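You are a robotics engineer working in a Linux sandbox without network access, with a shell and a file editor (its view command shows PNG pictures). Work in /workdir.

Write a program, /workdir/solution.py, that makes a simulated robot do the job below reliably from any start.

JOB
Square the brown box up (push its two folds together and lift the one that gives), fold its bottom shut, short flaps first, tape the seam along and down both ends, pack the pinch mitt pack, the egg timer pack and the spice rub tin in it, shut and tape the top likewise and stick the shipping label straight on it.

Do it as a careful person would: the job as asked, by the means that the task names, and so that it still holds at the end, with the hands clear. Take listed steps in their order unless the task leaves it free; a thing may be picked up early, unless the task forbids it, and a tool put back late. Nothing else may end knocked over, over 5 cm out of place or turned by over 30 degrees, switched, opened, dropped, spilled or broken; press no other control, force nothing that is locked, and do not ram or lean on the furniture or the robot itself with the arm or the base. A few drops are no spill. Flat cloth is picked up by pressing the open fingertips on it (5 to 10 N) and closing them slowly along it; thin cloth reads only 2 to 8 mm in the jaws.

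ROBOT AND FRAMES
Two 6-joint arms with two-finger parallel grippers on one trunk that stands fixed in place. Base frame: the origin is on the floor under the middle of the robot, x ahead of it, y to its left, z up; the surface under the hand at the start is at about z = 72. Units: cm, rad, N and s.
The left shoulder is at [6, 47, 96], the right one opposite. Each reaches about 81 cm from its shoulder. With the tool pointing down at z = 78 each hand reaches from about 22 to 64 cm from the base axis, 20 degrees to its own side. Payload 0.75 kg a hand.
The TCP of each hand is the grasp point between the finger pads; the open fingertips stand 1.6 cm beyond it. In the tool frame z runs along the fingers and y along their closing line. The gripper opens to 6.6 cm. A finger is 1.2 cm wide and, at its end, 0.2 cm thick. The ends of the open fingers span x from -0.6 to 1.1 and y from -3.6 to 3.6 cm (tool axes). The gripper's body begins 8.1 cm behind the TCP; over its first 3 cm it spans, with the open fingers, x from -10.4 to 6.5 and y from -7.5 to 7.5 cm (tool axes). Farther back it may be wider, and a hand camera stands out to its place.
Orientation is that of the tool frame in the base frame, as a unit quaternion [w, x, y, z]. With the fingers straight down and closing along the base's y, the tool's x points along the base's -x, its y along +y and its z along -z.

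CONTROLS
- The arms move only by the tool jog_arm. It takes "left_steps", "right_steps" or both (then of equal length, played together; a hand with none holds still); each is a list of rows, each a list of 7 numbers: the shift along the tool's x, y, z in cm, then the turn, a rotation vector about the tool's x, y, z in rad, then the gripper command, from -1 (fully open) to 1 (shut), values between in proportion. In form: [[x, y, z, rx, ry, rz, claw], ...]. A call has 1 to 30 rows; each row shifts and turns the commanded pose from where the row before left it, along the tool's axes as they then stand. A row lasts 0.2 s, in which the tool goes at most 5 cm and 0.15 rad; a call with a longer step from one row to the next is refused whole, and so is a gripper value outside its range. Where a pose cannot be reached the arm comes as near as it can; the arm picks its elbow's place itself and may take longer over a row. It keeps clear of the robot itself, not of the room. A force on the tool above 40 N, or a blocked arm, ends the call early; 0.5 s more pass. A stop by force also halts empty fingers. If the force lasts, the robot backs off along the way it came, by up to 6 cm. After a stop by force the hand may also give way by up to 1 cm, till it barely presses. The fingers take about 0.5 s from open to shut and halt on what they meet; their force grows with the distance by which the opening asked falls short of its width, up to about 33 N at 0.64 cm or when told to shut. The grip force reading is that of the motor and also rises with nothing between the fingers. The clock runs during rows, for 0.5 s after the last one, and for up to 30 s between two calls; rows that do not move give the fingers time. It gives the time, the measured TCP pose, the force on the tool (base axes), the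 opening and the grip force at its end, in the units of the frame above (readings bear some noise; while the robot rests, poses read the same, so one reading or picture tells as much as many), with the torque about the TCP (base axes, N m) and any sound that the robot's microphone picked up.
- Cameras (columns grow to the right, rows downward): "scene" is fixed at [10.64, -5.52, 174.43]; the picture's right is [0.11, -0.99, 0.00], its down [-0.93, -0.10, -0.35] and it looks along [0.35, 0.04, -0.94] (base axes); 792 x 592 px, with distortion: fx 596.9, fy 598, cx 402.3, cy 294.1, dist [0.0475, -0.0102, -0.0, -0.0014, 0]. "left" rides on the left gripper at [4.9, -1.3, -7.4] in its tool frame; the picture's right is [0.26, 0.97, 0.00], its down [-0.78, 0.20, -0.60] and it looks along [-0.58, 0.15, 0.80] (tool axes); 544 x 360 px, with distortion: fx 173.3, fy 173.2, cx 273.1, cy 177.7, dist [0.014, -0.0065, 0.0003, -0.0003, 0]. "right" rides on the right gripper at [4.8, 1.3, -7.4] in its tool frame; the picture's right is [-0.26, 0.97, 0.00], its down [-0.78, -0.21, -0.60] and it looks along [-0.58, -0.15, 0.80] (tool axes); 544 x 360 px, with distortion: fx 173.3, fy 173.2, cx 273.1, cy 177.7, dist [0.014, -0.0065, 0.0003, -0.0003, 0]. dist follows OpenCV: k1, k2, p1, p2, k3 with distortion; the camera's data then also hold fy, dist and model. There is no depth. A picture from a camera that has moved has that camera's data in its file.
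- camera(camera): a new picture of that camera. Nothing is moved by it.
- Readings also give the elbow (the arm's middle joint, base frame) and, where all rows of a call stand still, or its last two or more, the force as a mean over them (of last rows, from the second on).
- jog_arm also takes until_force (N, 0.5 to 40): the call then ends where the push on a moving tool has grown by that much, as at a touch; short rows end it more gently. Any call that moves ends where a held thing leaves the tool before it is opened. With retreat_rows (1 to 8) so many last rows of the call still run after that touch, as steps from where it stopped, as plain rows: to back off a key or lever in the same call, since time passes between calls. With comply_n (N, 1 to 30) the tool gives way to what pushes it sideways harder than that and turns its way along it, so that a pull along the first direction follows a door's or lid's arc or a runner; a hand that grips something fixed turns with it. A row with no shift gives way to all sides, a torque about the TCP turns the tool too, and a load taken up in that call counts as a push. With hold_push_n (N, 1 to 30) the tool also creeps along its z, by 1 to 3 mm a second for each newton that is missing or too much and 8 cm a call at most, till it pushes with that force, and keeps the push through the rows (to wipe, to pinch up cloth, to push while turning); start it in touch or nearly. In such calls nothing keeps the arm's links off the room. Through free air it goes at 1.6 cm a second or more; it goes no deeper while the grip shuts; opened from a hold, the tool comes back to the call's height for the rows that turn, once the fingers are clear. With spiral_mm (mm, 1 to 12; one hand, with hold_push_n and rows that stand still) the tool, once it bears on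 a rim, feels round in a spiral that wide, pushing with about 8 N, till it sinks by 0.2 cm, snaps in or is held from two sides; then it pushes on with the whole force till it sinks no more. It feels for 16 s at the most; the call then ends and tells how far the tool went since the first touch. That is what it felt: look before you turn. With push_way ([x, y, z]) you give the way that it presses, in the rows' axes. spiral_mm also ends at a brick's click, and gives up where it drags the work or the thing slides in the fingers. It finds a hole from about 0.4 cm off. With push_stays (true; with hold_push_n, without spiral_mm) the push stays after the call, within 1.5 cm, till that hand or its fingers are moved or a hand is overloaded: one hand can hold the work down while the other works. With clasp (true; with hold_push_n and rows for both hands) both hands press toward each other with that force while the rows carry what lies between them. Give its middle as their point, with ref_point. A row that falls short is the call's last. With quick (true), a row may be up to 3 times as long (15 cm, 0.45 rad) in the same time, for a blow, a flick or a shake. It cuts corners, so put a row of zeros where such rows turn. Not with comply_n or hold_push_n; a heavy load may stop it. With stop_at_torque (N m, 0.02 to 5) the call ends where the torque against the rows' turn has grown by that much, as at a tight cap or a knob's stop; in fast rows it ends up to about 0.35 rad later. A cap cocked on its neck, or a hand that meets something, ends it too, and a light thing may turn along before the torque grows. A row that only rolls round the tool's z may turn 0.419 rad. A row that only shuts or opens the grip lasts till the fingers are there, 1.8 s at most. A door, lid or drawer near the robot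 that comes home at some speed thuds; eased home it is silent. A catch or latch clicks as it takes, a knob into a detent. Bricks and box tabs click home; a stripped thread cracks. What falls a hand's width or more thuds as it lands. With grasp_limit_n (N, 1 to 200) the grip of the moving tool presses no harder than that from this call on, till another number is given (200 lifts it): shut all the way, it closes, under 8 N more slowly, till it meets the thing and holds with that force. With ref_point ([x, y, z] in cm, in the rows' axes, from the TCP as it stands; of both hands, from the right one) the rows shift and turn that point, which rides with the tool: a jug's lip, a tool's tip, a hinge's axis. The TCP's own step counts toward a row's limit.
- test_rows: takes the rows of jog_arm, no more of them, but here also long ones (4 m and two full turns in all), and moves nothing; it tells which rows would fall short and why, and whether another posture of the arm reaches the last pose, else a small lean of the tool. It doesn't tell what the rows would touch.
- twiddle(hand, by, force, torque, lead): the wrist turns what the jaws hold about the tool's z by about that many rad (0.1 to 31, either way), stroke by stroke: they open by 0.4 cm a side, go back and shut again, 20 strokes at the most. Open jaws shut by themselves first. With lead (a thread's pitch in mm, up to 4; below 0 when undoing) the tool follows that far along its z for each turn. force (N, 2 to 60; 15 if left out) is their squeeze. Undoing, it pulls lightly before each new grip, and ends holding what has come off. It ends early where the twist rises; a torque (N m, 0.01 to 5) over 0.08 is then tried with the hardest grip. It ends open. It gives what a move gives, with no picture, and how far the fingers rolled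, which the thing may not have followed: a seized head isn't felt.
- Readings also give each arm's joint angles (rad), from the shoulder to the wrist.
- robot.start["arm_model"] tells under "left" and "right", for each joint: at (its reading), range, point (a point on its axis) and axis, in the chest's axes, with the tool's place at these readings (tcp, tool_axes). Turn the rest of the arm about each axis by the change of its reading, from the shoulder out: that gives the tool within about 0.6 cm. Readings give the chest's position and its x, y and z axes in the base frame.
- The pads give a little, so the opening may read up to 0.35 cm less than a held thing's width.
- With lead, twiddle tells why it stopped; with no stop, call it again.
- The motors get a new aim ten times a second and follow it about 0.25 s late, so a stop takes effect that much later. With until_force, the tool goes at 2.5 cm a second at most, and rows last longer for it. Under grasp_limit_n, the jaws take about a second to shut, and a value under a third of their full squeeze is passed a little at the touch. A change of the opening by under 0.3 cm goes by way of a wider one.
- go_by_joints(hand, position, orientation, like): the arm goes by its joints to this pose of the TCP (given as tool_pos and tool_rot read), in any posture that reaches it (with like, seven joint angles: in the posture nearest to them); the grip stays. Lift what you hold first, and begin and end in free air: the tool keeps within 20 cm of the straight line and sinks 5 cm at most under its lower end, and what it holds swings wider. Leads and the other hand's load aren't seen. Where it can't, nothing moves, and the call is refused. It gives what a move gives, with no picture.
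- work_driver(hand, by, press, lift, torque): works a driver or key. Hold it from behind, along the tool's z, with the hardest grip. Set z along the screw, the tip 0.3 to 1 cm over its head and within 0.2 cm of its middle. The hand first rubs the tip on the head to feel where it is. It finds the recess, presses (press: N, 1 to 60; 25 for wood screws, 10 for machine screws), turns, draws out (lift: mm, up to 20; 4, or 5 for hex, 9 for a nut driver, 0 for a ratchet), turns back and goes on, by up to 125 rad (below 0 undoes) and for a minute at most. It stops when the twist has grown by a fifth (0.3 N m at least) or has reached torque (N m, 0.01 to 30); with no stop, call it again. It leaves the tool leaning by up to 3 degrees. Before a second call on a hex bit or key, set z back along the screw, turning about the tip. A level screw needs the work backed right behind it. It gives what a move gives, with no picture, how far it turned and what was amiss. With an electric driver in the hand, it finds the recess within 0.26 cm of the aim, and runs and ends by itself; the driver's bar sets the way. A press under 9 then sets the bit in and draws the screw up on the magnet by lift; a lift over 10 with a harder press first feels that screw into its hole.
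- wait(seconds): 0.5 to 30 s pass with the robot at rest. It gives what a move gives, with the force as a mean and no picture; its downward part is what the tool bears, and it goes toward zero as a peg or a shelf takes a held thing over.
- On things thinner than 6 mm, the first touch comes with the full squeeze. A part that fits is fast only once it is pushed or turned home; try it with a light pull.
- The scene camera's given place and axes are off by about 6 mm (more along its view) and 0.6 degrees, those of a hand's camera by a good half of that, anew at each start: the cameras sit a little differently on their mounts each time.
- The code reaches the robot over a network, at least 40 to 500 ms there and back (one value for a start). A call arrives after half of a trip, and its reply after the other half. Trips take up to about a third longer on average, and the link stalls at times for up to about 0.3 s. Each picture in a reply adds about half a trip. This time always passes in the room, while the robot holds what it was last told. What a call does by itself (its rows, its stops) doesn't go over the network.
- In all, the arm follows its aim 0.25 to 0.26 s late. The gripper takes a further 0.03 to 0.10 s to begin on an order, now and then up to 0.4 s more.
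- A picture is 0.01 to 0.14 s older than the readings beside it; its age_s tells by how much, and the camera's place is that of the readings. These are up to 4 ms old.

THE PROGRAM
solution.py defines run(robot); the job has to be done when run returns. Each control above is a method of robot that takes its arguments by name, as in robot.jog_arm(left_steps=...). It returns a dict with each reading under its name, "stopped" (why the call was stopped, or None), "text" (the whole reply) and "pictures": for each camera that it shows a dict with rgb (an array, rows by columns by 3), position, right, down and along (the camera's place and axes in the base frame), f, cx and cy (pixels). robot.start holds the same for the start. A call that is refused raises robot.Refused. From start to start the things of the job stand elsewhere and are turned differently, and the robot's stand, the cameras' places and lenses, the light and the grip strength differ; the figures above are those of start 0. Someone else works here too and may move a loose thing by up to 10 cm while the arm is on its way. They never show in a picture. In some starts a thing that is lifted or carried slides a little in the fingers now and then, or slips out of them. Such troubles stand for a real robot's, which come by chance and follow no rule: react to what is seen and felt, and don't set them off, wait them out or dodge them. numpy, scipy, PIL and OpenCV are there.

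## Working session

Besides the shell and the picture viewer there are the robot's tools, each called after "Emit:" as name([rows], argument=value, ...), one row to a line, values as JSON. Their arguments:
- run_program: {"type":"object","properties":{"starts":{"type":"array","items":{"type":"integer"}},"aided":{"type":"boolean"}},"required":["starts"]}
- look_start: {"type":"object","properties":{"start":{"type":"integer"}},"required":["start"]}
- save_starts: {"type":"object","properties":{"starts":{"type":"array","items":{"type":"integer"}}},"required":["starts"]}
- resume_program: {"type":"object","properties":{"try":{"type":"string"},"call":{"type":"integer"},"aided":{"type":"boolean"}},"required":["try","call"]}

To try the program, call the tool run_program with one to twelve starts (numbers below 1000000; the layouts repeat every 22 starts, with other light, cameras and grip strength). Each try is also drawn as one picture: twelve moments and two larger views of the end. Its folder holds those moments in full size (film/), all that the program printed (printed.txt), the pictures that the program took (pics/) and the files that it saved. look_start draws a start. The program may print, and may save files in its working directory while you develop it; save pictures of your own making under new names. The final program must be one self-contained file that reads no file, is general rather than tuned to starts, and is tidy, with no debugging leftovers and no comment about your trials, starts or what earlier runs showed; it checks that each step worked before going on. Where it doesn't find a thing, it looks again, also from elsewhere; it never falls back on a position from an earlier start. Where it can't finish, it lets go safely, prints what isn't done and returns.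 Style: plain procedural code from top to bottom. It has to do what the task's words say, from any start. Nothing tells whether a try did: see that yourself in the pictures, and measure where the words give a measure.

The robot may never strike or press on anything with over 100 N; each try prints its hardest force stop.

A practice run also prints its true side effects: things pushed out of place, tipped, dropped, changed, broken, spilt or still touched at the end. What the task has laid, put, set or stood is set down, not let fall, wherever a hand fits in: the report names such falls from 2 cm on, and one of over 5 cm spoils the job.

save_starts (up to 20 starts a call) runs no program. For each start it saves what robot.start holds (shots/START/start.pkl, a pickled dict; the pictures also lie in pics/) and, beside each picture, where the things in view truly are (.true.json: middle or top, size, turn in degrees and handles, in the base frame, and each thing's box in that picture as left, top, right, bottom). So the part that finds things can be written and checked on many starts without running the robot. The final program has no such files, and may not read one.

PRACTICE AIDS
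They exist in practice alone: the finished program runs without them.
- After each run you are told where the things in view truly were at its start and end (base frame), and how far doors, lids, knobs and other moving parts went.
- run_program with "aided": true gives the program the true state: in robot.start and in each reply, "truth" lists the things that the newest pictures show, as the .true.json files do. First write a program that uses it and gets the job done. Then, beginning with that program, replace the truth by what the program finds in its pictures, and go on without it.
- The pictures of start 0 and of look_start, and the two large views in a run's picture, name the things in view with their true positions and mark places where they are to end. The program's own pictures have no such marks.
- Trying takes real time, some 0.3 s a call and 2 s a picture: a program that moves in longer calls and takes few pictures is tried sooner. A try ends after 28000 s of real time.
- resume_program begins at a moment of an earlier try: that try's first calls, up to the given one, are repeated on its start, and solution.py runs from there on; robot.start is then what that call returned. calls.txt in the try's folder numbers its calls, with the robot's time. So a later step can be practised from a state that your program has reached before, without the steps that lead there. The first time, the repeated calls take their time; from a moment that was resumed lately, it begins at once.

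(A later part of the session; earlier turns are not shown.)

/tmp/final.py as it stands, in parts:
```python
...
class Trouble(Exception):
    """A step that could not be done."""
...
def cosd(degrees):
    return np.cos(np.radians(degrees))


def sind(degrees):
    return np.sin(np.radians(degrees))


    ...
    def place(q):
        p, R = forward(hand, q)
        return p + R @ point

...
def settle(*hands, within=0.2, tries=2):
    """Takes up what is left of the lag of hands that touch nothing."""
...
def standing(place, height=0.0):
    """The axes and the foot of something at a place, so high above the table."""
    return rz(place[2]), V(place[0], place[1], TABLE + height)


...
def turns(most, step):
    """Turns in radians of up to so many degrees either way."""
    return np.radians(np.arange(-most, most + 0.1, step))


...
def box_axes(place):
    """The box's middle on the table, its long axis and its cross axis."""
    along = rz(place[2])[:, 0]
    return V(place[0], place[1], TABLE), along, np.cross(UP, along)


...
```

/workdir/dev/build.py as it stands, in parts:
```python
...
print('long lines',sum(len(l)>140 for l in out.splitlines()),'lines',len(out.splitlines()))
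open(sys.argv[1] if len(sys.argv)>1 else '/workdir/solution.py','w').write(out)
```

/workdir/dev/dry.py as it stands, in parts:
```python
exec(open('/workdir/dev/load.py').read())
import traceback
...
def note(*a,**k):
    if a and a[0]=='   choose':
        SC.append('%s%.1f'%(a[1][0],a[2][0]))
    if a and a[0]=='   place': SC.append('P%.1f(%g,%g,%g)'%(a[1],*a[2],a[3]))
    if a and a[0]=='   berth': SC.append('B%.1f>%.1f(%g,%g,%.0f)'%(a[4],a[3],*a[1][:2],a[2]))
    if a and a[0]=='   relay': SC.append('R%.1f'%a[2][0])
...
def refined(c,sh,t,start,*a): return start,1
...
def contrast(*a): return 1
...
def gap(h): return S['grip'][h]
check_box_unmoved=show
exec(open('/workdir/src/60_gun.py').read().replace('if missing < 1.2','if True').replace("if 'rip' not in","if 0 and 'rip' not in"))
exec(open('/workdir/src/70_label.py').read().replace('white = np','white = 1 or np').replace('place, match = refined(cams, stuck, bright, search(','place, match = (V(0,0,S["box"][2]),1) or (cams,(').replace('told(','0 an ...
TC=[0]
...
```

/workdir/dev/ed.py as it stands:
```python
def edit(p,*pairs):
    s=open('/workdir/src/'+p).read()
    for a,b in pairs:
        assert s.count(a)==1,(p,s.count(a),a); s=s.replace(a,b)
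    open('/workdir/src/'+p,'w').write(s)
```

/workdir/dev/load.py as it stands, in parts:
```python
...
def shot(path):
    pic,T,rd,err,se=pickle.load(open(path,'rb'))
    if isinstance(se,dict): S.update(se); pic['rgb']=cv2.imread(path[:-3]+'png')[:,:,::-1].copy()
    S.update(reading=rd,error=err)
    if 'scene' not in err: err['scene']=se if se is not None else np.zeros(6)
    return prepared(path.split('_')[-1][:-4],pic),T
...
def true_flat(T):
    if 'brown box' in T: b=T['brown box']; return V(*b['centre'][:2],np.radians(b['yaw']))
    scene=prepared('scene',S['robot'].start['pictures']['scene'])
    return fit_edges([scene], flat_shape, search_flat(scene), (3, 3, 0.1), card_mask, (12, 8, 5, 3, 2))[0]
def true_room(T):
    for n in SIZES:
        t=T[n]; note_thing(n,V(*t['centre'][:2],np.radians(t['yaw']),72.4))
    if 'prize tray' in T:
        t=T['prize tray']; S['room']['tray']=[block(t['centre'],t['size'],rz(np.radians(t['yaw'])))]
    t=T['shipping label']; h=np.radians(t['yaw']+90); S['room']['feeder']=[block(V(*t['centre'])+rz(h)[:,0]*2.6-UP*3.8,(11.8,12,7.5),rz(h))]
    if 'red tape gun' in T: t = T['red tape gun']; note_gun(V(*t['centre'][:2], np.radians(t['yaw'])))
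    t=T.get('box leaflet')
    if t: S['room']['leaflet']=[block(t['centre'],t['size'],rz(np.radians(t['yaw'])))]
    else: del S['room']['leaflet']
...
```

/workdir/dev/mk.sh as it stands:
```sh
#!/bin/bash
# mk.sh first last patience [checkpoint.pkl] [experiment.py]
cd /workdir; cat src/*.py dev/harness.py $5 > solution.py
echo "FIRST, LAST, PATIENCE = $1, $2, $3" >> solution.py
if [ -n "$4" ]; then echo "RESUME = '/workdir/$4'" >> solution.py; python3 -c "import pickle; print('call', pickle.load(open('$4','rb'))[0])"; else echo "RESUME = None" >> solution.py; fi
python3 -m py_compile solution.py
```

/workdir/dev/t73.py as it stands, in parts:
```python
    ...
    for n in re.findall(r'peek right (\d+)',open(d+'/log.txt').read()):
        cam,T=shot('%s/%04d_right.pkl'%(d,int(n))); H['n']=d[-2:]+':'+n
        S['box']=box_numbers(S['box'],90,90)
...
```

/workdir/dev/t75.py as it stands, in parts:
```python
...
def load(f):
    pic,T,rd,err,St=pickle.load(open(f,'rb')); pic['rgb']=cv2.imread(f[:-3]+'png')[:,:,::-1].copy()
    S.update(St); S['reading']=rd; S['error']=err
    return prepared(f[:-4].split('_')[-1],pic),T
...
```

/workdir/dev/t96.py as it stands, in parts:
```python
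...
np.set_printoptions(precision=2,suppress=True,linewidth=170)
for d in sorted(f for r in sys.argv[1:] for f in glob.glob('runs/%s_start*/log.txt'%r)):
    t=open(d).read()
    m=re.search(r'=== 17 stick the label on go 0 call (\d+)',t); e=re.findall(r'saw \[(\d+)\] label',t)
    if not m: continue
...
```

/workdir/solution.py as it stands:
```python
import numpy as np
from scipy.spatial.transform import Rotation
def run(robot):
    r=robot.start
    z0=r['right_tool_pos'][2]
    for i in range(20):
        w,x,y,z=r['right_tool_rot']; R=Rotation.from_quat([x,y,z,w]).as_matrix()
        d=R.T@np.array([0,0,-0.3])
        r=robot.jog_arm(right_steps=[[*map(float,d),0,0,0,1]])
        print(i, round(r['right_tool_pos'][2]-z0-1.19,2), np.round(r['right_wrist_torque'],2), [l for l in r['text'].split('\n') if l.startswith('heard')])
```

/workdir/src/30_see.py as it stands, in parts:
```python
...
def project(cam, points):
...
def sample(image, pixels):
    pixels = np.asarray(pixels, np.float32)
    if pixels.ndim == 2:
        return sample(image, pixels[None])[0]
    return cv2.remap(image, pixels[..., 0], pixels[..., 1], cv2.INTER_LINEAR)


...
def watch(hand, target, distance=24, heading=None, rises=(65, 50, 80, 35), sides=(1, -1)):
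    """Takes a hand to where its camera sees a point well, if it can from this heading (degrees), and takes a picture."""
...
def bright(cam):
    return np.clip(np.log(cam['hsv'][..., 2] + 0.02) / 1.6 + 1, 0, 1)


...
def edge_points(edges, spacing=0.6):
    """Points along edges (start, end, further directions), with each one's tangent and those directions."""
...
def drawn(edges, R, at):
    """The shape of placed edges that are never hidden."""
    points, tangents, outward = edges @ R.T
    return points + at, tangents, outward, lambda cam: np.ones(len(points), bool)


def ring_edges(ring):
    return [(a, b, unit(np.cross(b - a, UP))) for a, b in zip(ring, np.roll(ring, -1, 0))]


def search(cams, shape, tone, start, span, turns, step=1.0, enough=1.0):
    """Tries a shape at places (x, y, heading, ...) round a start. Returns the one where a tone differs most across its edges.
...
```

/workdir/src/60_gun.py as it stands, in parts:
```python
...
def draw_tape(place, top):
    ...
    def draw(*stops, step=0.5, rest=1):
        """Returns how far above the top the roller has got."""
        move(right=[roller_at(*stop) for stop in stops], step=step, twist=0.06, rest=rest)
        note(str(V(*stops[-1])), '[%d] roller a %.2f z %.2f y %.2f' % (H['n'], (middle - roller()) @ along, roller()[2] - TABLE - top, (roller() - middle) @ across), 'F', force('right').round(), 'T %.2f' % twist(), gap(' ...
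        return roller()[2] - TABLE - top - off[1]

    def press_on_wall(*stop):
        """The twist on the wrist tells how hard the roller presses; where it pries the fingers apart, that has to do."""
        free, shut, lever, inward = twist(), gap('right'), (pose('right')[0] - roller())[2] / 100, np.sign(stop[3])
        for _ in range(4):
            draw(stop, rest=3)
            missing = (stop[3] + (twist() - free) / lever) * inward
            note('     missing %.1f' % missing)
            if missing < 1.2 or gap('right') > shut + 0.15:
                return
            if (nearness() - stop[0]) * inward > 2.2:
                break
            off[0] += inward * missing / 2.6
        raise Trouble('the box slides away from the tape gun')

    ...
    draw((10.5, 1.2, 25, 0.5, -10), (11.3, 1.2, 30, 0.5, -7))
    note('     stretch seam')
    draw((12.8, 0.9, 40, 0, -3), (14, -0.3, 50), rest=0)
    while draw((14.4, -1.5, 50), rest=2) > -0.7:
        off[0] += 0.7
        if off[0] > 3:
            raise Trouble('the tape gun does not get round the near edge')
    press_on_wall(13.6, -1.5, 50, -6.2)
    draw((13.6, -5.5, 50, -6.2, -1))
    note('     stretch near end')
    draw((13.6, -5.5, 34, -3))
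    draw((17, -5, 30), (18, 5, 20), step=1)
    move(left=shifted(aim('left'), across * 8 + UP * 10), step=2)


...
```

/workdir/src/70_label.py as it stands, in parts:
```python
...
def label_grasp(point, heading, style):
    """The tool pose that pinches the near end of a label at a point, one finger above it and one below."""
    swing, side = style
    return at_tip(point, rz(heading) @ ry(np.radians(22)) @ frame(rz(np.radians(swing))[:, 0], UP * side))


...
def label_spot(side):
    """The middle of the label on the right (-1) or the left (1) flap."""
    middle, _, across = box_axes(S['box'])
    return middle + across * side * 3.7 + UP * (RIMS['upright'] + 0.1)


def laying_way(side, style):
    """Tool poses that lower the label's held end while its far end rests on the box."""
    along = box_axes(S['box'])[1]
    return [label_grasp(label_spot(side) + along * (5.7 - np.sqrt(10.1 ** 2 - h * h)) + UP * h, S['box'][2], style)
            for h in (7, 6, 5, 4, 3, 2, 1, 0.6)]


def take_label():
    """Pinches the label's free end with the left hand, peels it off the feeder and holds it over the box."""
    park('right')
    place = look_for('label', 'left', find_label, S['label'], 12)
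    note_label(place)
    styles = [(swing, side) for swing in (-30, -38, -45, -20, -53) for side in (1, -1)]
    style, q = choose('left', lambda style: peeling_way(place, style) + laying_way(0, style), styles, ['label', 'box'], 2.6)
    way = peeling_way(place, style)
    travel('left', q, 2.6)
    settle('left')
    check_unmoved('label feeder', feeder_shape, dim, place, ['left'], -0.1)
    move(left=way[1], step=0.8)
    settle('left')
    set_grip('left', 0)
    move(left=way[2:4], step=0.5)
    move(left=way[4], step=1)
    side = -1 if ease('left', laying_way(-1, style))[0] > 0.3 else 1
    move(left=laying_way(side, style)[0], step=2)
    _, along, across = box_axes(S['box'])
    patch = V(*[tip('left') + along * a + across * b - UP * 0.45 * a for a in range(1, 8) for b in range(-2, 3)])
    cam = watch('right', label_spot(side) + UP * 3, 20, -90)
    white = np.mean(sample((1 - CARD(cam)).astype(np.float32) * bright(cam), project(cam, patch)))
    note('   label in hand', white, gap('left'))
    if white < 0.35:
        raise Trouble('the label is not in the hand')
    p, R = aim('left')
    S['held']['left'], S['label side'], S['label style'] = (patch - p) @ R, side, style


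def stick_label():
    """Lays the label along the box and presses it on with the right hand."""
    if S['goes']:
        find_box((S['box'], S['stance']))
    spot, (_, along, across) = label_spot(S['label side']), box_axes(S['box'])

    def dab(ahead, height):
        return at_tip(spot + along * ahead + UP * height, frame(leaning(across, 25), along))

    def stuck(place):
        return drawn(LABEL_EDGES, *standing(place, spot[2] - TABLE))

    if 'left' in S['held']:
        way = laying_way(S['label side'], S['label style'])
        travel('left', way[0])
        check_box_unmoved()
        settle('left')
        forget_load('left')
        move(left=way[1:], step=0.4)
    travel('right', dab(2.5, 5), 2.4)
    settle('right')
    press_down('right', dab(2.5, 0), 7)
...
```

```bash
cd /workdir && sed -n 20,176p src/35_things.py
```

```text
ROLLER, ROLL, GUN_HEIGHT = V(14.15, -5.05, 0), V(3.6, 0.8, 0), 2.9
HANDLE, HUB = prism(rectangle(-15.3, -2.3, -2.8, -0.6), -1.3, 1.35, 0.4), prism(circle(ROLL, 3.8), 2.5, 2.55)
TAPE_ROLL = prism(circle(ROLL, 5.5), -2.3, 2.5)
TAPE_END = prism(np.vstack([circle(ROLLER, 1.25)[[14, 16, 18, 21, 0, 3]], [(7.3, 4.8, 0)]]), -2.3, 2.5, 0.4)


def standing(place, height=0.0):
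    """The axes and the foot of something at a place, so high above the table."""
    return rz(place[2]), V(place[0], place[1], TABLE + height)


def thing_shape(name, creases=True, lid=True):
    def shape(place):
        R, at = standing(place, place[3] - TABLE)
        tin = 'tin' in name
        return joined(outline([(SOLIDS[name], R, at)], [(TIN_LID, R, at)] * tin),
                      *[rim(SOLIDS[name], R, at)] * creases, *[drawn(TIN_TOP, R, at + UP * 4)] * (tin and lid))
    return shape


def tray_shape(place):
    return outline([(TRAY_SOLID, *standing(place))])


def label_shape(place):
    return drawn(LABEL_EDGES, *standing(place, LABEL_HEIGHT))


def feeder_shape(place):
    """The dark feeder round the label at this place."""
    R, at = standing(place)
    backed = LABEL_EDGES[:, LABEL_EDGES[0, :, 0] > -2] * V(1, 1, -1)[:, None, None]
    return joined(outline([(FEEDER_SOLID, R, at)]), drawn(backed, R, at + UP * LABEL_HEIGHT))


def leaflet_axes(place):
    return rz(place[2]) @ turn((1, 0, 0), LEAFLET_LEAN)


def leaflet_shape(place):
    return drawn(DRAWINGS, leaflet_axes(place), standing(place)[1])


def gun_shape(place):
    stand = standing(place, GUN_HEIGHT)
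    return outline([(HANDLE, *stand), (HUB, *stand)], [(TAPE_ROLL, *stand)])


def turns(most, step):
    """Turns in radians of up to so many degrees either way."""
    return np.radians(np.arange(-most, most + 0.1, step))


def refined(cams, shape, tone, start, spread=(1, 1, 0.1), around=0.0):
    """Fits a shape from a start and from places around it. Returns the best numbers and how well they match, 0 to 1."""
    starts = [start] + [start + np.eye(len(start))[i] * by for i in (0, 1) for by in (-around, around) if around]
    fits = [fit_edges(cams, shape, one, spread, lambda cam: 0.3 + 0.7 * tone(cam), (6, 4, 3, 2, 2)) for one in starts]
    numbers, _, hits, share, _ = max(fits, key=lambda fit: fit[2])
    return numbers, share * min(1, hits / 40)


def find_thing(cams, near, span, name):
    """Finds a thing to pack by the colour of all of it, or of its sides alone in case glare whitens its top."""
    best, tone, is_round = (0.45, None), TONES[name], 'tin' in name
    for shape in (thing_shape(name, creases=False), thing_shape(name, lid=False)):
        place = search(cams, shape, tone, near, span, turns(0 if is_round else 80, 20), 1.4)
        place = search(cams, shape, tone, place, 2, turns(0 if is_round else 15, 5), 0.5)
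        place, match = refined(cams, thing_shape(name), tone, place, (1, 1, 0.1, 0.1), 0.8)
        told(name, place, match, contrast(cams, shape(place), tone))
        if match > best[0] and match * contrast(cams, shape(place), tone) > 0.13:
            best = match, place
        if best[0] > 0.85:
            break
    return best[1]


def find_tray(cams, near, span):
    place, match = refined(cams, tray_shape, dim, search(cams, tray_shape, dim, near, span, turns(87, 6), enough=0.12))
    told('tray', place, match, contrast(cams, tray_shape(place), dim, 1))
    return place if match > 0.45 and contrast(cams, tray_shape(place), dim, 1) > 0.08 else None


def find_label(cams, near, span):
    place = search(cams, feeder_shape, dim, near, span, turns(54, 9), 1.2)
    place, match = refined(cams, label_shape, bright, search(cams, label_shape, bright, place, 1.5, turns(9, 3), 0.4), around=0.6)
    told('label', place, match, contrast(cams, label_shape(place), bright))
    return place if match > 0.55 and contrast(cams, label_shape(place), bright) > 0.15 else None


def find_gun(cams, near, span):
    place, match = refined(cams, gun_shape, RED, search(cams, gun_shape, RED, near, span, turns(60, 6)))
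    told('gun', place, match, contrast(cams, gun_shape(place), RED))
    return place if match > 0.45 and contrast(cams, gun_shape(place), RED) > 0.45 else None


def find_leaflet(cams, near, span):
    place = search(cams, leaflet_shape, dim, near, span, turns(28, 4), 1.5)
    place = search(cams, leaflet_shape, dim, place, 2, turns(4, 1), 0.8)
    told('leaflet', place, 0, contrast(cams, leaflet_shape(place), dim))
    return place if contrast(cams, leaflet_shape(place), dim) > 0.09 else None


def look_for(what, hand, find, near, span, *more, distance=22):
    """Finds a thing with a hand's camera; if it is not where expected, with the scene camera's help or from elsewhere."""
    for shift, swing, rise in ((0, 0, 65), (0, 50, 50), (0, -50, 65), (12, 0, 50), (-12, 0, 65)):
        target = V(near[0], near[1] + shift, TABLE + 3)
        cam = watch(hand, target, distance + abs(shift) / 2, bearing(hand, target) + swing, (rise, 115 - rise, 80, 35))
        place = find([cam], near, np.add(span, abs(shift)), *more)
        if place is not None:
            return place
        hint = find([look('scene')], near, np.add(span, 15), *more)
        near, distance = near if hint is None else hint, distance + 2
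    raise Trouble('the %s is not to be seen' % what)


def hover_over(what, hand, approach, find, place, *more):
    """Brings a hand close to a thing, and follows the thing if its camera then shows it elsewhere. Returns its place.

    approach(place) gives the joint angles and the opening to go to.
    """
    for _ in range(4):
        travel(hand, *approach(place))
        settle(hand)
        seen = find([look(hand)], place, 12, *more)
        if seen is not None and np.hypot(*(seen - place)[:2]) < 1.5 and abs(seen[2] - place[2]) < 0.15:
            return seen
        place = look_for(what, hand, find, place if seen is None else seen, 12, *more)
    raise Trouble('the %s is not where the hand expects it' % what)


def check_unmoved(what, shape, tone, place, cameras=(*HANDS, 'scene'), least=0.3):
    """With a hand about to touch a thing, makes sure that it shows where it was seen, and no better elsewhere."""
    cams = [look(name) for name in cameras]
    now = search(cams, shape, tone, place, 11, turns(24, 6), 1.2)
    before, after = (contrast(cams, shape(one), tone, 1) for one in (place, now))
    note('     unmoved', what, round(before, 2), round(after, 2), (now - place)[:3])
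    if before < least or np.linalg.norm((now - place)[:3] * V(1, 1, 12)) > 1.6 and after > before + 0.2:
        raise Trouble('the %s has been moved' % what)


def note_thing(name, place):
    S[name] = place
    S['room'][name] = [block((place[0], place[1], place[3] + SIZES[name][2] / 2), SIZES[name], rz(place[2]))]


def note_gun(place):
    S['gun'] = place
    G, middle = standing(place, GUN_HEIGHT)
    S['room']['gun'] = [block(middle + G @ ROLL, (11, 4.6, 5.8), G @ rz(angle)) for angle in np.radians((0, 45, 90, 135))]
    S['room']['gun'] += [block(middle + G @ V(-8.5, -1.7, -0.7), (13.6, 2.4, 4.4), G), block(middle + G @ V(11, -3, 0), (9, 6.6, 5.8), G)]


def note_label(place):
    S['label'] = place
    R, at = standing(place, 3.75)
    S['room']['feeder'] = [block(at + R[:, 0] * 3, (10.8, 11.8, 7.5), R)]
    S['room']['label'] = [block(at + UP * 3.8, (11.4, 7.6, 0.2), R)]
```

```bash
cd /workdir && cat > dev/t97.py <<'E'
exec(open('/workdir/dev/load.py').read())
import re
def hanging_label(place):
    slopes = np.radians(22) + place[4] * V(0, 0.6, 0.9, 1, 1)
    line = np.cumsum([V(-1.6, 0, 0.64)] + [V(np.cos(slope), 0, -np.sin(slope)) * 2.28 for slope in slopes], 0)
    ring = np.vstack([line - V(0, 3.8, 0), line[::-1] + V(0, 3.8, 0)])
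    return drawn(edge_points(ring_edges(ring), 0.45), *standing(place, place[3] - TABLE))
S['casts']={'left':[],'right':[],'scene':[]}
for d in sorted(f for r in sys.argv[1:] for f in glob.glob('runs/%s_start*/log.txt'%r)):
    t=open(d).read()
    m=re.search(r'=== 17 stick the label on go 0 call (\d+)',t)
    if not m: continue
    cam,T=shot(d[:-7]+'%04d_right.pkl'%int(m[1]))
    l=T.get('shipping label'); b=T.get('brown box')
    fin=re.findall(r'saw \[\d+\] label .*ERR \[.*?\] \[(.*?)\]',t)[-1].split()
    start=V(*tip('left')[:2],S['box'][2],tip('left')[2],0.35)
    t0=time.time()
    p=search([cam],hanging_label,bright,start,2.5,turns(24,4),0.5)
    p,match=refined([cam],hanging_label,bright,p,(1,1,0.1,0.5,0.15))
    dd=p-start; 
    print(d.split('/')[1],np.r_[rz(-S['box'][2])[:2,:2]@dd[:2],dd[3],np.degrees(p[4])],'match %.2f con %.2f turn %.1f'%(match,contrast([cam],hanging_label(p),bright),np.degrees(dd[2])),'true %.0f'%((l['yaw']-b['yaw']+45)%90-45),'final',fin[-3:])
E
python3 dev/t97.py 085 086 092 093
```

```text
085_start45 [ 0.33 -0.27  0.11 16.27] match 0.93 con 0.24 turn 1.6 true 2 final ['0.29', '0.17', '1.49']
085_start48 [ 0.23 -0.29  0.18 16.45] match 1.00 con 0.20 turn 0.8 true 1 final ['-0.07', '0.04', '1.52']
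085_start49 [-0.05 -0.44  0.43 24.66] match 0.90 con 0.23 turn 3.2 true 0 final ['-0.33', '-0.15', '0.46']
085_start52 [-0.07 -0.03  0.14 16.02] match 0.99 con 0.26 turn -0.0 true 0 final ['-0.31', '-0.03', '0.28']
085_start53 [ 0.52 -0.31  0.11 16.66] match 0.99 con 0.33 turn 0.3 true 1 final ['0.34', '0.22', '0.5']
085_start55 [ 0.04 -0.15  0.36 23.84] match 0.77 con 0.14 turn 2.6 true 1 final ['0.', '0.28', '-0.03']
085_start59 [ 0.17  0.16  0.35 24.37] match 0.89 con 0.24 turn 2.3 true 1 final ['-0.21', '0.', '0.36']
085_start63 [-0.18  0.03  0.42 23.65] match 0.79 con 0.18 turn 2.2 true 0 final ['-0.43', '0.22', '0.52']
085_start64 [ 0.5   0.14  0.05 16.2 ] match 1.00 con 0.39 turn -2.2 true -2 final ['-0.01', '-0.12', '-2.6']
085_start65 [ 0.01 -0.24  0.2  16.16] match 1.00 con 0.24 turn 0.4 true 1 final ['-0.04', '-0.1', '0.3']
086_start66 [ 0.38 -0.23  0.15 15.86] match 1.01 con 0.23 turn 0.6 true 0 final ['-0.12', '0.', '0.36']
086_start68 [ 0.12 -0.15  0.28 23.6 ] match 0.82 con 0.21 turn 2.5 true 0 final ['0.05', '0.25', '0.4']
086_start69 [ 0.33 -0.38  0.05 16.49] match 0.95 con 0.26 turn 0.2 true 1 final ['0.21', '-0.22', '0.39']
086_start71 [-0.02 -0.22  0.5  24.05] match 0.90 con 0.25 turn 3.1 true 0 final ['-0.32', '0.08', '0.74']
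086_start72 [-0.01 -0.01  0.48 24.09] match 0.93 con 0.22 turn 2.2 true 0 final ['-0.08', '0.23', '0.48']
086_start73 [-0.01 -0.23  0.42 24.75] match 0.83 con 0.15 turn 3.8 true 2 final ['0.05', '0.48', '1.61']
086_start76 [ 0.29  0.03  0.51 23.83] match 0.92 con 0.23 turn 2.5 true 0 final ['0.14', '0.5', '0.84']
086_start78 [ 0.13 -0.27  0.38 17.  ] match 0.99 con 0.12 turn 3.7 true 3 final ['-0.', '0.45', '3.76']
086_start79 [-0.02 -0.33  0.07 16.18] match 1.00 con 0.23 turn 1.0 true 1 final ['-0.41', '-0.18', '0.5']
086_start83 [-0.09 -0.26  0.37 24.05] match 0.88 con 0.26 turn 0.8 true -1 final ['-0.09', '-0.26', '-1.45']
086_start86 [ 0.63 -0.16  0.69 23.39] match 0.90 con 0.37 turn 1.4 true -1 final ['0.27', '0.13', '-0.6']
092_start100 [-0.22  0.21  0.58 24.05] match 0.78 con 0.14 turn 1.0 true -1 final ['-0.14', '0.47', '-1.07']
092_start101 [ 0.06 -0.07  0.45 24.01] match 0.84 con 0.25 turn 1.9 true 0 final ['-0.17', '-0.03', '-0.07']
092_start102 [ 0.25 -0.06  0.04 15.74] match 0.99 con 0.29 turn -0.5 true 0 final ['0.04', '0.08', '0.34']
092_start108 [ 0.29  0.3   0.19 16.14] match 1.01 con 0.30 turn -0.9 true 0 final ['0.03', '0.66', '-0.61']
092_start109 [ 0.22 -0.26  0.33 16.84] match 0.97 con 0.23 turn 0.9 true 1 final ['-0.08', '0.29', '0.7']
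092_start90 [ 0.06 -0.14  0.12 15.8 ] match 0.99 con 0.21 turn 0.2 true 1 final ['-0.01', '0.09', '0.26']
092_start91 [-0.13  0.27  0.31 16.76] match 0.97 con 0.24 turn 0.2 true 0 final ['-0.56', '0.35', '0.11']
092_start92 [ 0.14 -0.36  0.37 17.16] match 0.99 con 0.12 turn 0.7 true 1 final ['-0.11', '0.13', '0.67']
092_start93 [ 0.35  0.05  0.22 15.65] match 1.01 con 0.26 turn 0.2 true 1 final ['0.09', '0.59', '0.28']
093_start103 [ 0.3  -0.15  0.29 16.62] match 1.00 con 0.18 turn 4.1 true 4 final ['-0.11', '0.27', '3.67']
```

```bash
cd /workdir && python3 - <<'E'
s=open('dev/t97.py').read()
s=s.replace("    slopes = np.radians(22) + place[4] * V(0, 0.6, 0.9, 1, 1)\n","").replace("V(np.cos(slope), 0, -np.sin(slope)) * 2.28 for slope in slopes","V(cosd(slope), 0, -sind(slope)) * 2.28 for slope in (22, 32, 37, 38, 38)")
s=s.replace("tip('left')[2],0.35)","tip('left')[2]+0.2)").replace("(1,1,0.1,0.5,0.15)","(1,1,0.1,0.5),0.5").replace(",np.degrees(p[4])","")
open('dev/t97.py','w').write(s)
E
python3 dev/t97.py 085 086 092 093
```

```text
085_start45 [ 0.33 -0.35  0.04] match 0.96 con 0.24 turn 1.9 true 2 final ['0.29', '0.17', '1.49']
085_start48 [ 0.23 -0.34  0.05] match 1.00 con 0.20 turn 1.0 true 1 final ['-0.07', '0.04', '1.52']
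085_start49 [ 0.03 -0.39  0.08] match 1.00 con 0.23 turn 1.2 true 0 final ['-0.33', '-0.15', '0.46']
085_start52 [-0.14 -0.04  0.03] match 1.00 con 0.25 turn 0.1 true 0 final ['-0.31', '-0.03', '0.28']
085_start53 [ 0.47 -0.37 -0.  ] match 1.00 con 0.33 turn 0.6 true 1 final ['0.34', '0.22', '0.5']
085_start55 [ 0.16 -0.15  0.22] match 1.00 con 0.16 turn 0.8 true 1 final ['0.', '0.28', '-0.03']
085_start59 [0.27 0.16 0.08] match 1.01 con 0.25 turn 0.0 true 1 final ['-0.21', '0.', '0.36']
085_start63 [-0.03  0.01  0.23] match 0.97 con 0.17 turn 0.2 true 0 final ['-0.43', '0.22', '0.52']
085_start64 [ 0.41  0.11 -0.  ] match 1.00 con 0.39 turn -2.1 true -2 final ['-0.01', '-0.12', '-2.6']
085_start65 [-0.02 -0.26  0.09] match 1.00 con 0.23 turn 0.7 true 1 final ['-0.04', '-0.1', '0.3']
086_start66 [ 0.3  -0.25  0.07] match 1.01 con 0.22 turn 0.8 true 0 final ['-0.12', '0.', '0.36']
086_start68 [ 0.16 -0.18  0.13] match 0.97 con 0.22 turn 0.9 true 0 final ['0.05', '0.25', '0.4']
086_start69 [ 0.32 -0.43 -0.08] match 0.98 con 0.27 turn 0.5 true 1 final ['0.21', '-0.22', '0.39']
086_start71 [ 0.11 -0.15  0.16] match 1.02 con 0.22 turn 0.7 true 0 final ['-0.32', '0.08', '0.74']
086_start72 [0.09 0.02 0.16] match 1.01 con 0.22 turn 0.1 true 0 final ['-0.08', '0.23', '0.48']
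086_start73 [ 0.06 -0.15  0.08] match 1.00 con 0.14 turn 1.7 true 2 final ['0.05', '0.48', '1.61']
086_start76 [0.38 0.05 0.21] match 1.02 con 0.22 turn 0.4 true 0 final ['0.14', '0.5', '0.84']
086_start78 [ 0.04 -0.24  0.17] match 1.00 con 0.12 turn 3.6 true 3 final ['-0.', '0.45', '3.76']
086_start79 [-0.01 -0.34 -0.04] match 1.01 con 0.24 turn 1.1 true 1 final ['-0.41', '-0.18', '0.5']
086_start83 [ 0.04 -0.18  0.04] match 1.04 con 0.27 turn -1.7 true -1 final ['-0.09', '-0.26', '-1.45']
086_start86 [ 0.74 -0.17  0.49] match 0.98 con 0.37 turn -0.4 true -1 final ['0.27', '0.13', '-0.6']
092_start100 [-0.08  0.22  0.41] match 1.00 con 0.13 turn -1.2 true -1 final ['-0.14', '0.47', '-1.07']
092_start101 [ 0.23 -0.09  0.25] match 1.00 con 0.23 turn 0.2 true 0 final ['-0.17', '-0.03', '-0.07']
092_start102 [ 0.3  -0.1  -0.03] match 0.99 con 0.29 turn -0.3 true 0 final ['0.04', '0.08', '0.34']
092_start108 [0.32 0.28 0.09] match 1.01 con 0.31 turn -0.7 true 0 final ['0.03', '0.66', '-0.61']
092_start109 [ 0.17 -0.24  0.17] match 0.99 con 0.24 turn 0.9 true 1 final ['-0.08', '0.29', '0.7']
092_start90 [-0.02 -0.18  0.06] match 0.99 con 0.20 turn 0.6 true 1 final ['-0.01', '0.09', '0.26']
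092_start91 [-0.15  0.29  0.13] match 0.97 con 0.24 turn 0.2 true 0 final ['-0.56', '0.35', '0.11']
092_start92 [ 0.06 -0.34  0.16] match 0.99 con 0.12 turn 0.7 true 1 final ['-0.11', '0.13', '0.67']
092_start93 [0.33 0.02 0.13] match 1.01 con 0.25 turn 0.3 true 1 final ['0.09', '0.59', '0.28']
093_start103 [ 0.3  -0.14  0.12] match 1.00 con 0.19 turn 4.0 true 4 final ['-0.11', '0.27', '3.67']
```

```bash
cd /workdir && cat > /tmp/e.py <<'E'
import sys; sys.path.insert(0,'/workdir/dev')
from ed import edit
edit('70_label.py',
('''def laying_way(side, style):
    """Tool poses that lower the label's held end while its far end rests on the box."""
    along = box_axes(S['box'])[1]
    return [label_grasp(label_spot(side) + along * (5.7 - np.sqrt(10.1 ** 2 - h * h)) + UP * h, S['box'][2], style)
            for h in (7, 6, 5, 4, 3, 2, 1, 0.6)]
''','''def laying_way(side, style, askew=0.0):
    """Tool poses that lower the held end of a label, so far askew in the fingers, while its far end rests on the box."""
    along = box_axes(S['box'])[1]
    return [label_grasp(label_spot(side) + along * (5.7 - np.sqrt(10.1 ** 2 - h * h)) + UP * h, S['box'][2] - askew, style)
            for h in (7, 6, 5, 4, 3, 2, 1, 0.6)]


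def hanging_label(place):
    """The shape of the label as it droops from fingertips at a place."""
    line = np.cumsum([V(-1.6, 0, 0.84)] + [V(cosd(slope), 0, -sind(slope)) * 2.28 for slope in (22, 32, 37, 38, 38)], 0)
    ring = np.vstack([line - V(0, 3.8, 0), line[::-1] + V(0, 3.8, 0)])
    return drawn(edge_points(ring_edges(ring), 0.45), *standing(place, place[3] - TABLE))


def label_askew(side):
    """Makes sure that the label hangs from the left fingers. Returns by how much it is turned from the box's seam."""
    (_, along, across), start = box_axes(S['box']), np.insert(tip('left'), 2, S['box'][2])
    patch = V(*[tip('left') + along * a + across * b - UP * 0.45 * a for a in range(1, 8) for b in range(-2, 3)])
    white = 0.0
    for heading in (-90, -60):
        cams = [watch('right', label_spot(side) + UP * 3, 20, heading)]
        white = max(white, np.mean(sample((1 - CARD(cams[0])).astype(np.float32) * bright(cams[0]), project(cams[0], patch))))
        place = search(cams, hanging_label, bright, start, 2.5, turns(24, 4), 0.5)
        place, match = refined(cams, hanging_label, bright, place, (1, 1, 0.1, 0.5), 0.5)
        note('   label in hand', white, gap('left'), match, np.degrees(place[2] - start[2]))
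        if white > 0.35 and match > 0.75:
            return place[2] - start[2]
    if white < 0.35:
        raise Trouble('the label is not in the hand')
    return 0.0
'''),
('''    _, along, across = box_axes(S['box'])
    patch = V(*[tip('left') + along * a + across * b - UP * 0.45 * a for a in range(1, 8) for b in range(-2, 3)])
    cam = watch('right', label_spot(side) + UP * 3, 20, -90)
    white = np.mean(sample((1 - CARD(cam)).astype(np.float32) * bright(cam), project(cam, patch)))
    note('   label in hand', white, gap('left'))
    if white < 0.35:
        raise Trouble('the label is not in the hand')
    p, R = aim('left')
    S['held']['left'], S['label side'], S['label style'] = (patch - p) @ R, side, style
''','''    settle('left')
    S['laying'] = side, style, label_askew(side)
    p, R = aim('left')
    S['held']['left'] = (hanging_label(np.insert(tip('left'), 2, S['box'][2]))[0][::3] - p) @ R
'''),
("label_spot(S['label side']), box","label_spot(S['laying'][0]), box"),
("laying_way(S['label side'], S['label style'])","laying_way(*S['laying'])"))
edit('60_gun.py',("gap('right') > shut + 0.15","gap('right') > shut + 0.12"))
E
python3 /tmp/e.py && grep -n "label side\|label style" -r src dev/dry.py dev/t93.py; grep -n "label" dev/dry.py | head; cat src/25_plan.py
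```

```text
19:def find_label(c,near,*a): return V(*CUR['label'])
37:exec(open('/workdir/src/70_label.py').read().replace('white = np','white = 1 or np').replace('place, match = refined(cams, stuck, bright, search(','place, match = (V(0,0,S["box"][2]),1) or (cams,(').replace('told(','0 and told('))
# ---------------------------------------------------------------- keeping clear of things

def hand_points(hand, opening):
    """Points on the outside of the gripper, in tool axes."""
    half = opening / 2
    one_side = [(x + (x_base - x) * t, half + thick * t, 1.6 - 7.1 * t) for t in (0, 0.25, 0.5, 0.75, 1)
                for x, x_base in ((-0.35, -2.3), (0.85, 3.3)) for thick in (0, 2.2)]
    one_side += [(-2, 7.5, -8.1), (2, 7.5, -8.1), (-2, 7.5, -11), (2, 7.5, -11), (-2, 3.7, -8.1), (2, 3.7, -8.1),
                (4.5, 3, -10.5), (-10.4, 2.2, -11.8), (-8.5, 2.2, -10), (-6, 2.2, -12), (-7.5, 2.2, -15.5),
                (3, 3, -15), (-3, 3, -15), (3, 3.5, -21), (-3, 3.5, -21)]
    lens = [(x, SIDE[hand] * y, z) for x, y, z in ((6.5, 1.3, -8), (5, 1.3, -6.9), (5.5, 2.6, -8), (5.5, 0, -8))]
    return np.vstack([one_side, V(*one_side) * V(1, -1, 1), lens])


def arm_cloud(hand, q, opening=None):
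    """Points on the gripper, on what it holds and under the forearm."""
    elbow, wrist = arm_points(hand, q)[:2]
    p, R = true_pose(hand, q)
    points = hand_points(hand, S['grip'][hand] if opening is None else opening)
    points = np.vstack([points, S['held'].get(hand, np.zeros((0, 3)))])
    return np.vstack([points @ R.T + p, [elbow + (wrist - elbow) * t - 3.5 * UP for t in (0.3, 0.55, 0.8)]])


def block(middle, size, R=np.eye(3)):
    return V(*middle), R, V(*size) / 2


def clearance(points, blocks):
    """The least distance of any point from any block; below zero where one is inside."""
    least = np.inf
    for middle, R, half in blocks:
        d = np.abs((points - middle) @ R) - half
        least = min(least, (np.linalg.norm(np.maximum(d, 0), axis=1) + np.minimum(d.max(1), 0)).min())
    return least


def room(without=()):
    return [one for name, blocks in S['room'].items() if name not in without for one in blocks]


def other_arm(hand):
    """Blocks around the other hand and its forearm."""
    other = HANDS[hand == 'left']
    elbow, wrist, p, R = arm_points(other, S['aim'][other])
    blocks = [block(p + R @ V(0.3, 0, -3), (5, S['grip'][other] + 4, 9), R), block(p + R @ V(1.5, 0, -9.5), (9, 15, 4), R),
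              block(p + R @ V(-3.5, 0, -13), (14, 6, 6), R), block(p + R @ V(0, 0, -19), (7, 7, 8), R),
              block((elbow + wrist) / 2, (7, 7, 30), frame(wrist - elbow, np.cross(UP, wrist - elbow)))]
    if other in S['held']:
        low, high = S['held'][other].min(0), S['held'][other].max(0)
        blocks.append(block(p + R @ (low + high) / 2, high - low, R))
    return blocks


def pointing(hand, p, target, roll=0.0):
    """Joint angles that put the tool at p, pointing at a target, with this angle of the last joint."""
    z = unit(target - p)
    for q in sorted(postures(hand, p, frame(z, V(0.3, 1, 0.1))), key=lambda q: abs(q[3])):
        q[5] = roll
        if allowed(q, 0.1):
            return q
    return None


def raised(hand, q, by):
    p, R = true_pose(hand, q)
    back = unit((shoulder(hand) - p) * V(1, 1, 0))
    for draw in (0, 0.5, 1):
        up = joints_for(hand, (p + (UP + draw * back) * by, R), q)
        if allowed(up):
            return up
    return q


def ease(hand, way, blocks=(), opening=None):
    """How easily an arm follows a list of tool poses (below 0: not at all), and from which joint angles."""
    rows = [way[0]] + straight({hand: way[0]}, {hand: way}, 3.0, 0.12)[hand]
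    best = (-np.inf, None)
    for q in joints_for(hand, way[0]):
        path = follow(hand, rows, q)
        if path is not None:
            path = np.array(path)
            spare = np.minimum(path - Q_LOW, Q_HIGH - path).min(0)
            score = min(1, np.abs(path[:, 4]).min() / 0.45, spare.min() / 0.2, (path[:, 2].min() - CRANK) / 0.4)
            if blocks:
                score = min(score, clearance(np.vstack([arm_cloud(hand, q, opening) for q in path]), blocks) / 2)
            best = max(best, (score - 0.02 * np.abs(path[:, 3]).mean(), q), key=lambda entry: entry[0])
    return best


def best_option(hand, way_for, options, without=(), opening=None):
    """The ease of the option whose way the arm follows best, that option, and the joint angles to begin from."""
    best, blocks = (0, None, None), room(without)
    for option in options:
        score, q = ease(hand, way_for(option), blocks, opening)
        if score > best[0] + (0.05 if best[2] is not None else 0):
            best = score, option, q
        if score > 0.9:
            break
    return best


def choose(hand, *plan):
    option, q = best_option(hand, *plan)[1:]
    note('   choose', hand, (round(best_option(hand, *plan)[0], 2), option))
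    if q is None:
        raise Trouble('the %s hand has no way to do the next step' % hand)
    return option, q


def both(way):
    """The arguments of move for a function that gives each hand's way."""
    return {hand: way(hand) for hand in HANDS}


def from_above(tool, height=9):
    return [shifted(tool, UP * height), tool]


def travel(hand, goal, opening=None, margin=2.5):
    """Takes a hand through free air to a tool pose or to joint angles, by the joints and clear of things.

    If the other hand has only been taking a picture, it gets out of the way first.
    """
    watcher, S['watcher'] = S['watcher'], None
    if watcher not in (None, hand):
        park(watcher)
    if opening is not None and hand not in S['held']:
        S['grip'][hand] = opening
    start, obstacles = S['aim'][hand], [*S['room'].values(), other_arm(hand)]
    goals = joints_for(hand, goal) if isinstance(goal, tuple) else [goal] * (goal is not None)
    if not goals:
        raise Trouble('a place is out of the %s hand\'s reach' % hand)
    end = min(goals, key=lambda q: np.abs(q - start).sum() + abs(q[3]))

    def gaps(path):
        cloud = np.vstack([arm_cloud(hand, q) for q in path])
        return V(*[clearance(cloud, blocks) for blocks in obstacles])

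    need = np.minimum(margin, gaps([start, end]) - 0.3)
    routes = [[]] + [[raised(hand, start, by), raised(hand, end, by)] for by in (5, 10, 18)]
    for x, y, z in ((32, 22, 106), (30, 36, 108), (32, 28, 116)):
        p = V(x, -y * SIDE[hand], z)
        via = pointing(hand, p, p - UP, (start[5] + end[5]) / 2)
        if via is not None:
            routes += [[via], [raised(hand, start, 10), via, raised(hand, end, 10)]]
    best = (-np.inf, None)
    for route in routes:
        stops = [start] + route + [end]
        path = [q for a, b in zip(stops, stops[1:]) for q in joint_line(hand, a, b)]
        best = max(best, ((gaps(path) - need).min(), path), key=lambda entry: entry[0])
        if best[0] >= 0:
            break
    tight(hand, best[0], dict(zip([*S['room'], 'arm'], zip(gaps([end]), gaps(best[1])))))
    if (gaps(best[1]) < np.minimum(need, 0.5) - 0.7).any():
        raise Trouble('the %s hand finds no free way' % hand)
    if run_joints(hand, best[1]) and run_joints(hand, joint_line(hand, S['aim'][hand], end)):
        raise Trouble('the %s hand was stopped on its way' % hand)


def park(hand):
    p = V(30, -34 * SIDE[hand], 104)
    travel(hand, pointing(hand, p, p - UP))
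```

```bash
cd /workdir && sed -i "s/shut + 0.12/shut + 0.11/" src/60_gun.py && sed -i "37a def label_askew(side): return 0.0" dev/dry.py && sed -n 30,42p dev/dry.py | cut -c1-200 && dev/dryall 2>&1 | tail -25 | cut -c1-150
cat > dev/fine.sh <<'E'
#!/bin/bash
# patches the dev solution so that the near wall stroke goes in small logged steps
python3 - <<'P'
s=open('/workdir/solution.py').read()
a="    draw((13.6, -5.5, 50, -6.2, -1))\n"
assert a in s
s=s.replace(a,"    for z in np.arange(-1.9, -5.6, -0.4): draw((13.6, round(z, 1), 50, -6.2, -1), rest=0)\n")
open('/workdir/solution.py','w').write(s)
P
E
chmod +x dev/fine.sh; dev/mk.sh 0 17 5 && dev/fine.sh
```

```text
    x = {k: V(*v).round(1).tolist() for k, v in G.items() if min(v) < 0.8}
    if x or slack < -0.5: SC.append('T(%s %.1f %s %s)'%(hand[0], slack, x, traceback.extract_stack()[-3].name))
def contrast(*a): return 1
import re; exec(re.search(r'def peek.*?(?=def checkpoint)', open('/workdir/dev/harness.py').read(), re.S).group(0).replace("note('   peek failed', hand, e)", 'print(e)'))
def gap(h): return S['grip'][h]
check_box_unmoved=show
exec(open('/workdir/src/60_gun.py').read().replace('if missing < 1.2','if True').replace("if 'rip' not in","if 0 and 'rip' not in"))
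exec(open('/workdir/src/70_label.py').read().replace('white = np','white = 1 or np').replace('place, match = refined(cams, stuck, bright, search(','place, match = (V(0,0,S["box"][2]),1) or (cams,(').r
def label_askew(side): return 0.0
TC=[0]
def tape_contrast(cam,top):
    TC[0]+=1; p,R=aim('right'); SC.append('V(%.0f,%.0f,%.0f x%.0f z%.0f)'%(*p,np.degrees(np.arctan2(R[1,0],R[0,0])),np.degrees(np.arccos(-R[2,2])))) if len(sys.argv)<4 else 0
    return V(1.0*(TC[0]%4==0))
0 11s 2:B0.1>0.9(42,-10,-96)
1 9s 3:P1.0(38,-10,-88)
2 8s 3:P1.0(38,-13,-88)
3 9s 2:B0.8>1.0(42,-10,-78)
4 9s 2:B0.8>1.0(36,-9,-90)
5 9s 2:B-0.1>1.0(38,-7,-90)
6 9s 2:B0.8>1.0(40,-7,-90)
7 10s 2:B-0.9>0.9(34,-7,-90) B0.5>0.9(34,-7,-90)
8 9s 2:B0.4>1.0(42,-10,-96)
9 16s 2:B0.4>1.0(38,-17,-90)
10 11s 2:B-0.2>0.9(34,-16,-90)
11 9s 3:P1.0(38,-10,-88)
12 9s 2:B0.3>1.0(44,-9,-90)
13 10s 2:B-0.5>1.0(44,-12,-96) R0.3
14 11s 2:B-2.4>1.0(40,-18,-78) | 11:R0.4
15 10s 2:B-0.3>1.0(40,-17,-84) l0.5 R0.4
16 8s 3:P1.0(38,-15,-88)
17 9s 2:B-0.3>0.9(36,-15,-90) R0.5
18 10s 2:B-0.2>0.6(40,-9,-90) R0.4
19 8s 3:P1.0(38,-14,-88)
20 19s 2:B-1.1>0.6(34,-21,-90) B-3.5>0.7(34,-21,-90) | 3:P0.7(35,-20,-82) r0.5 | 8:P0.7(37,-20,6) l0.4 R0.2 | 11:R0.3 R0.3 | 13:P0.6(35,-20,-82) r0.5
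21 9s 2:B-1.9>0.9(38,-18,-90) l0.3
```

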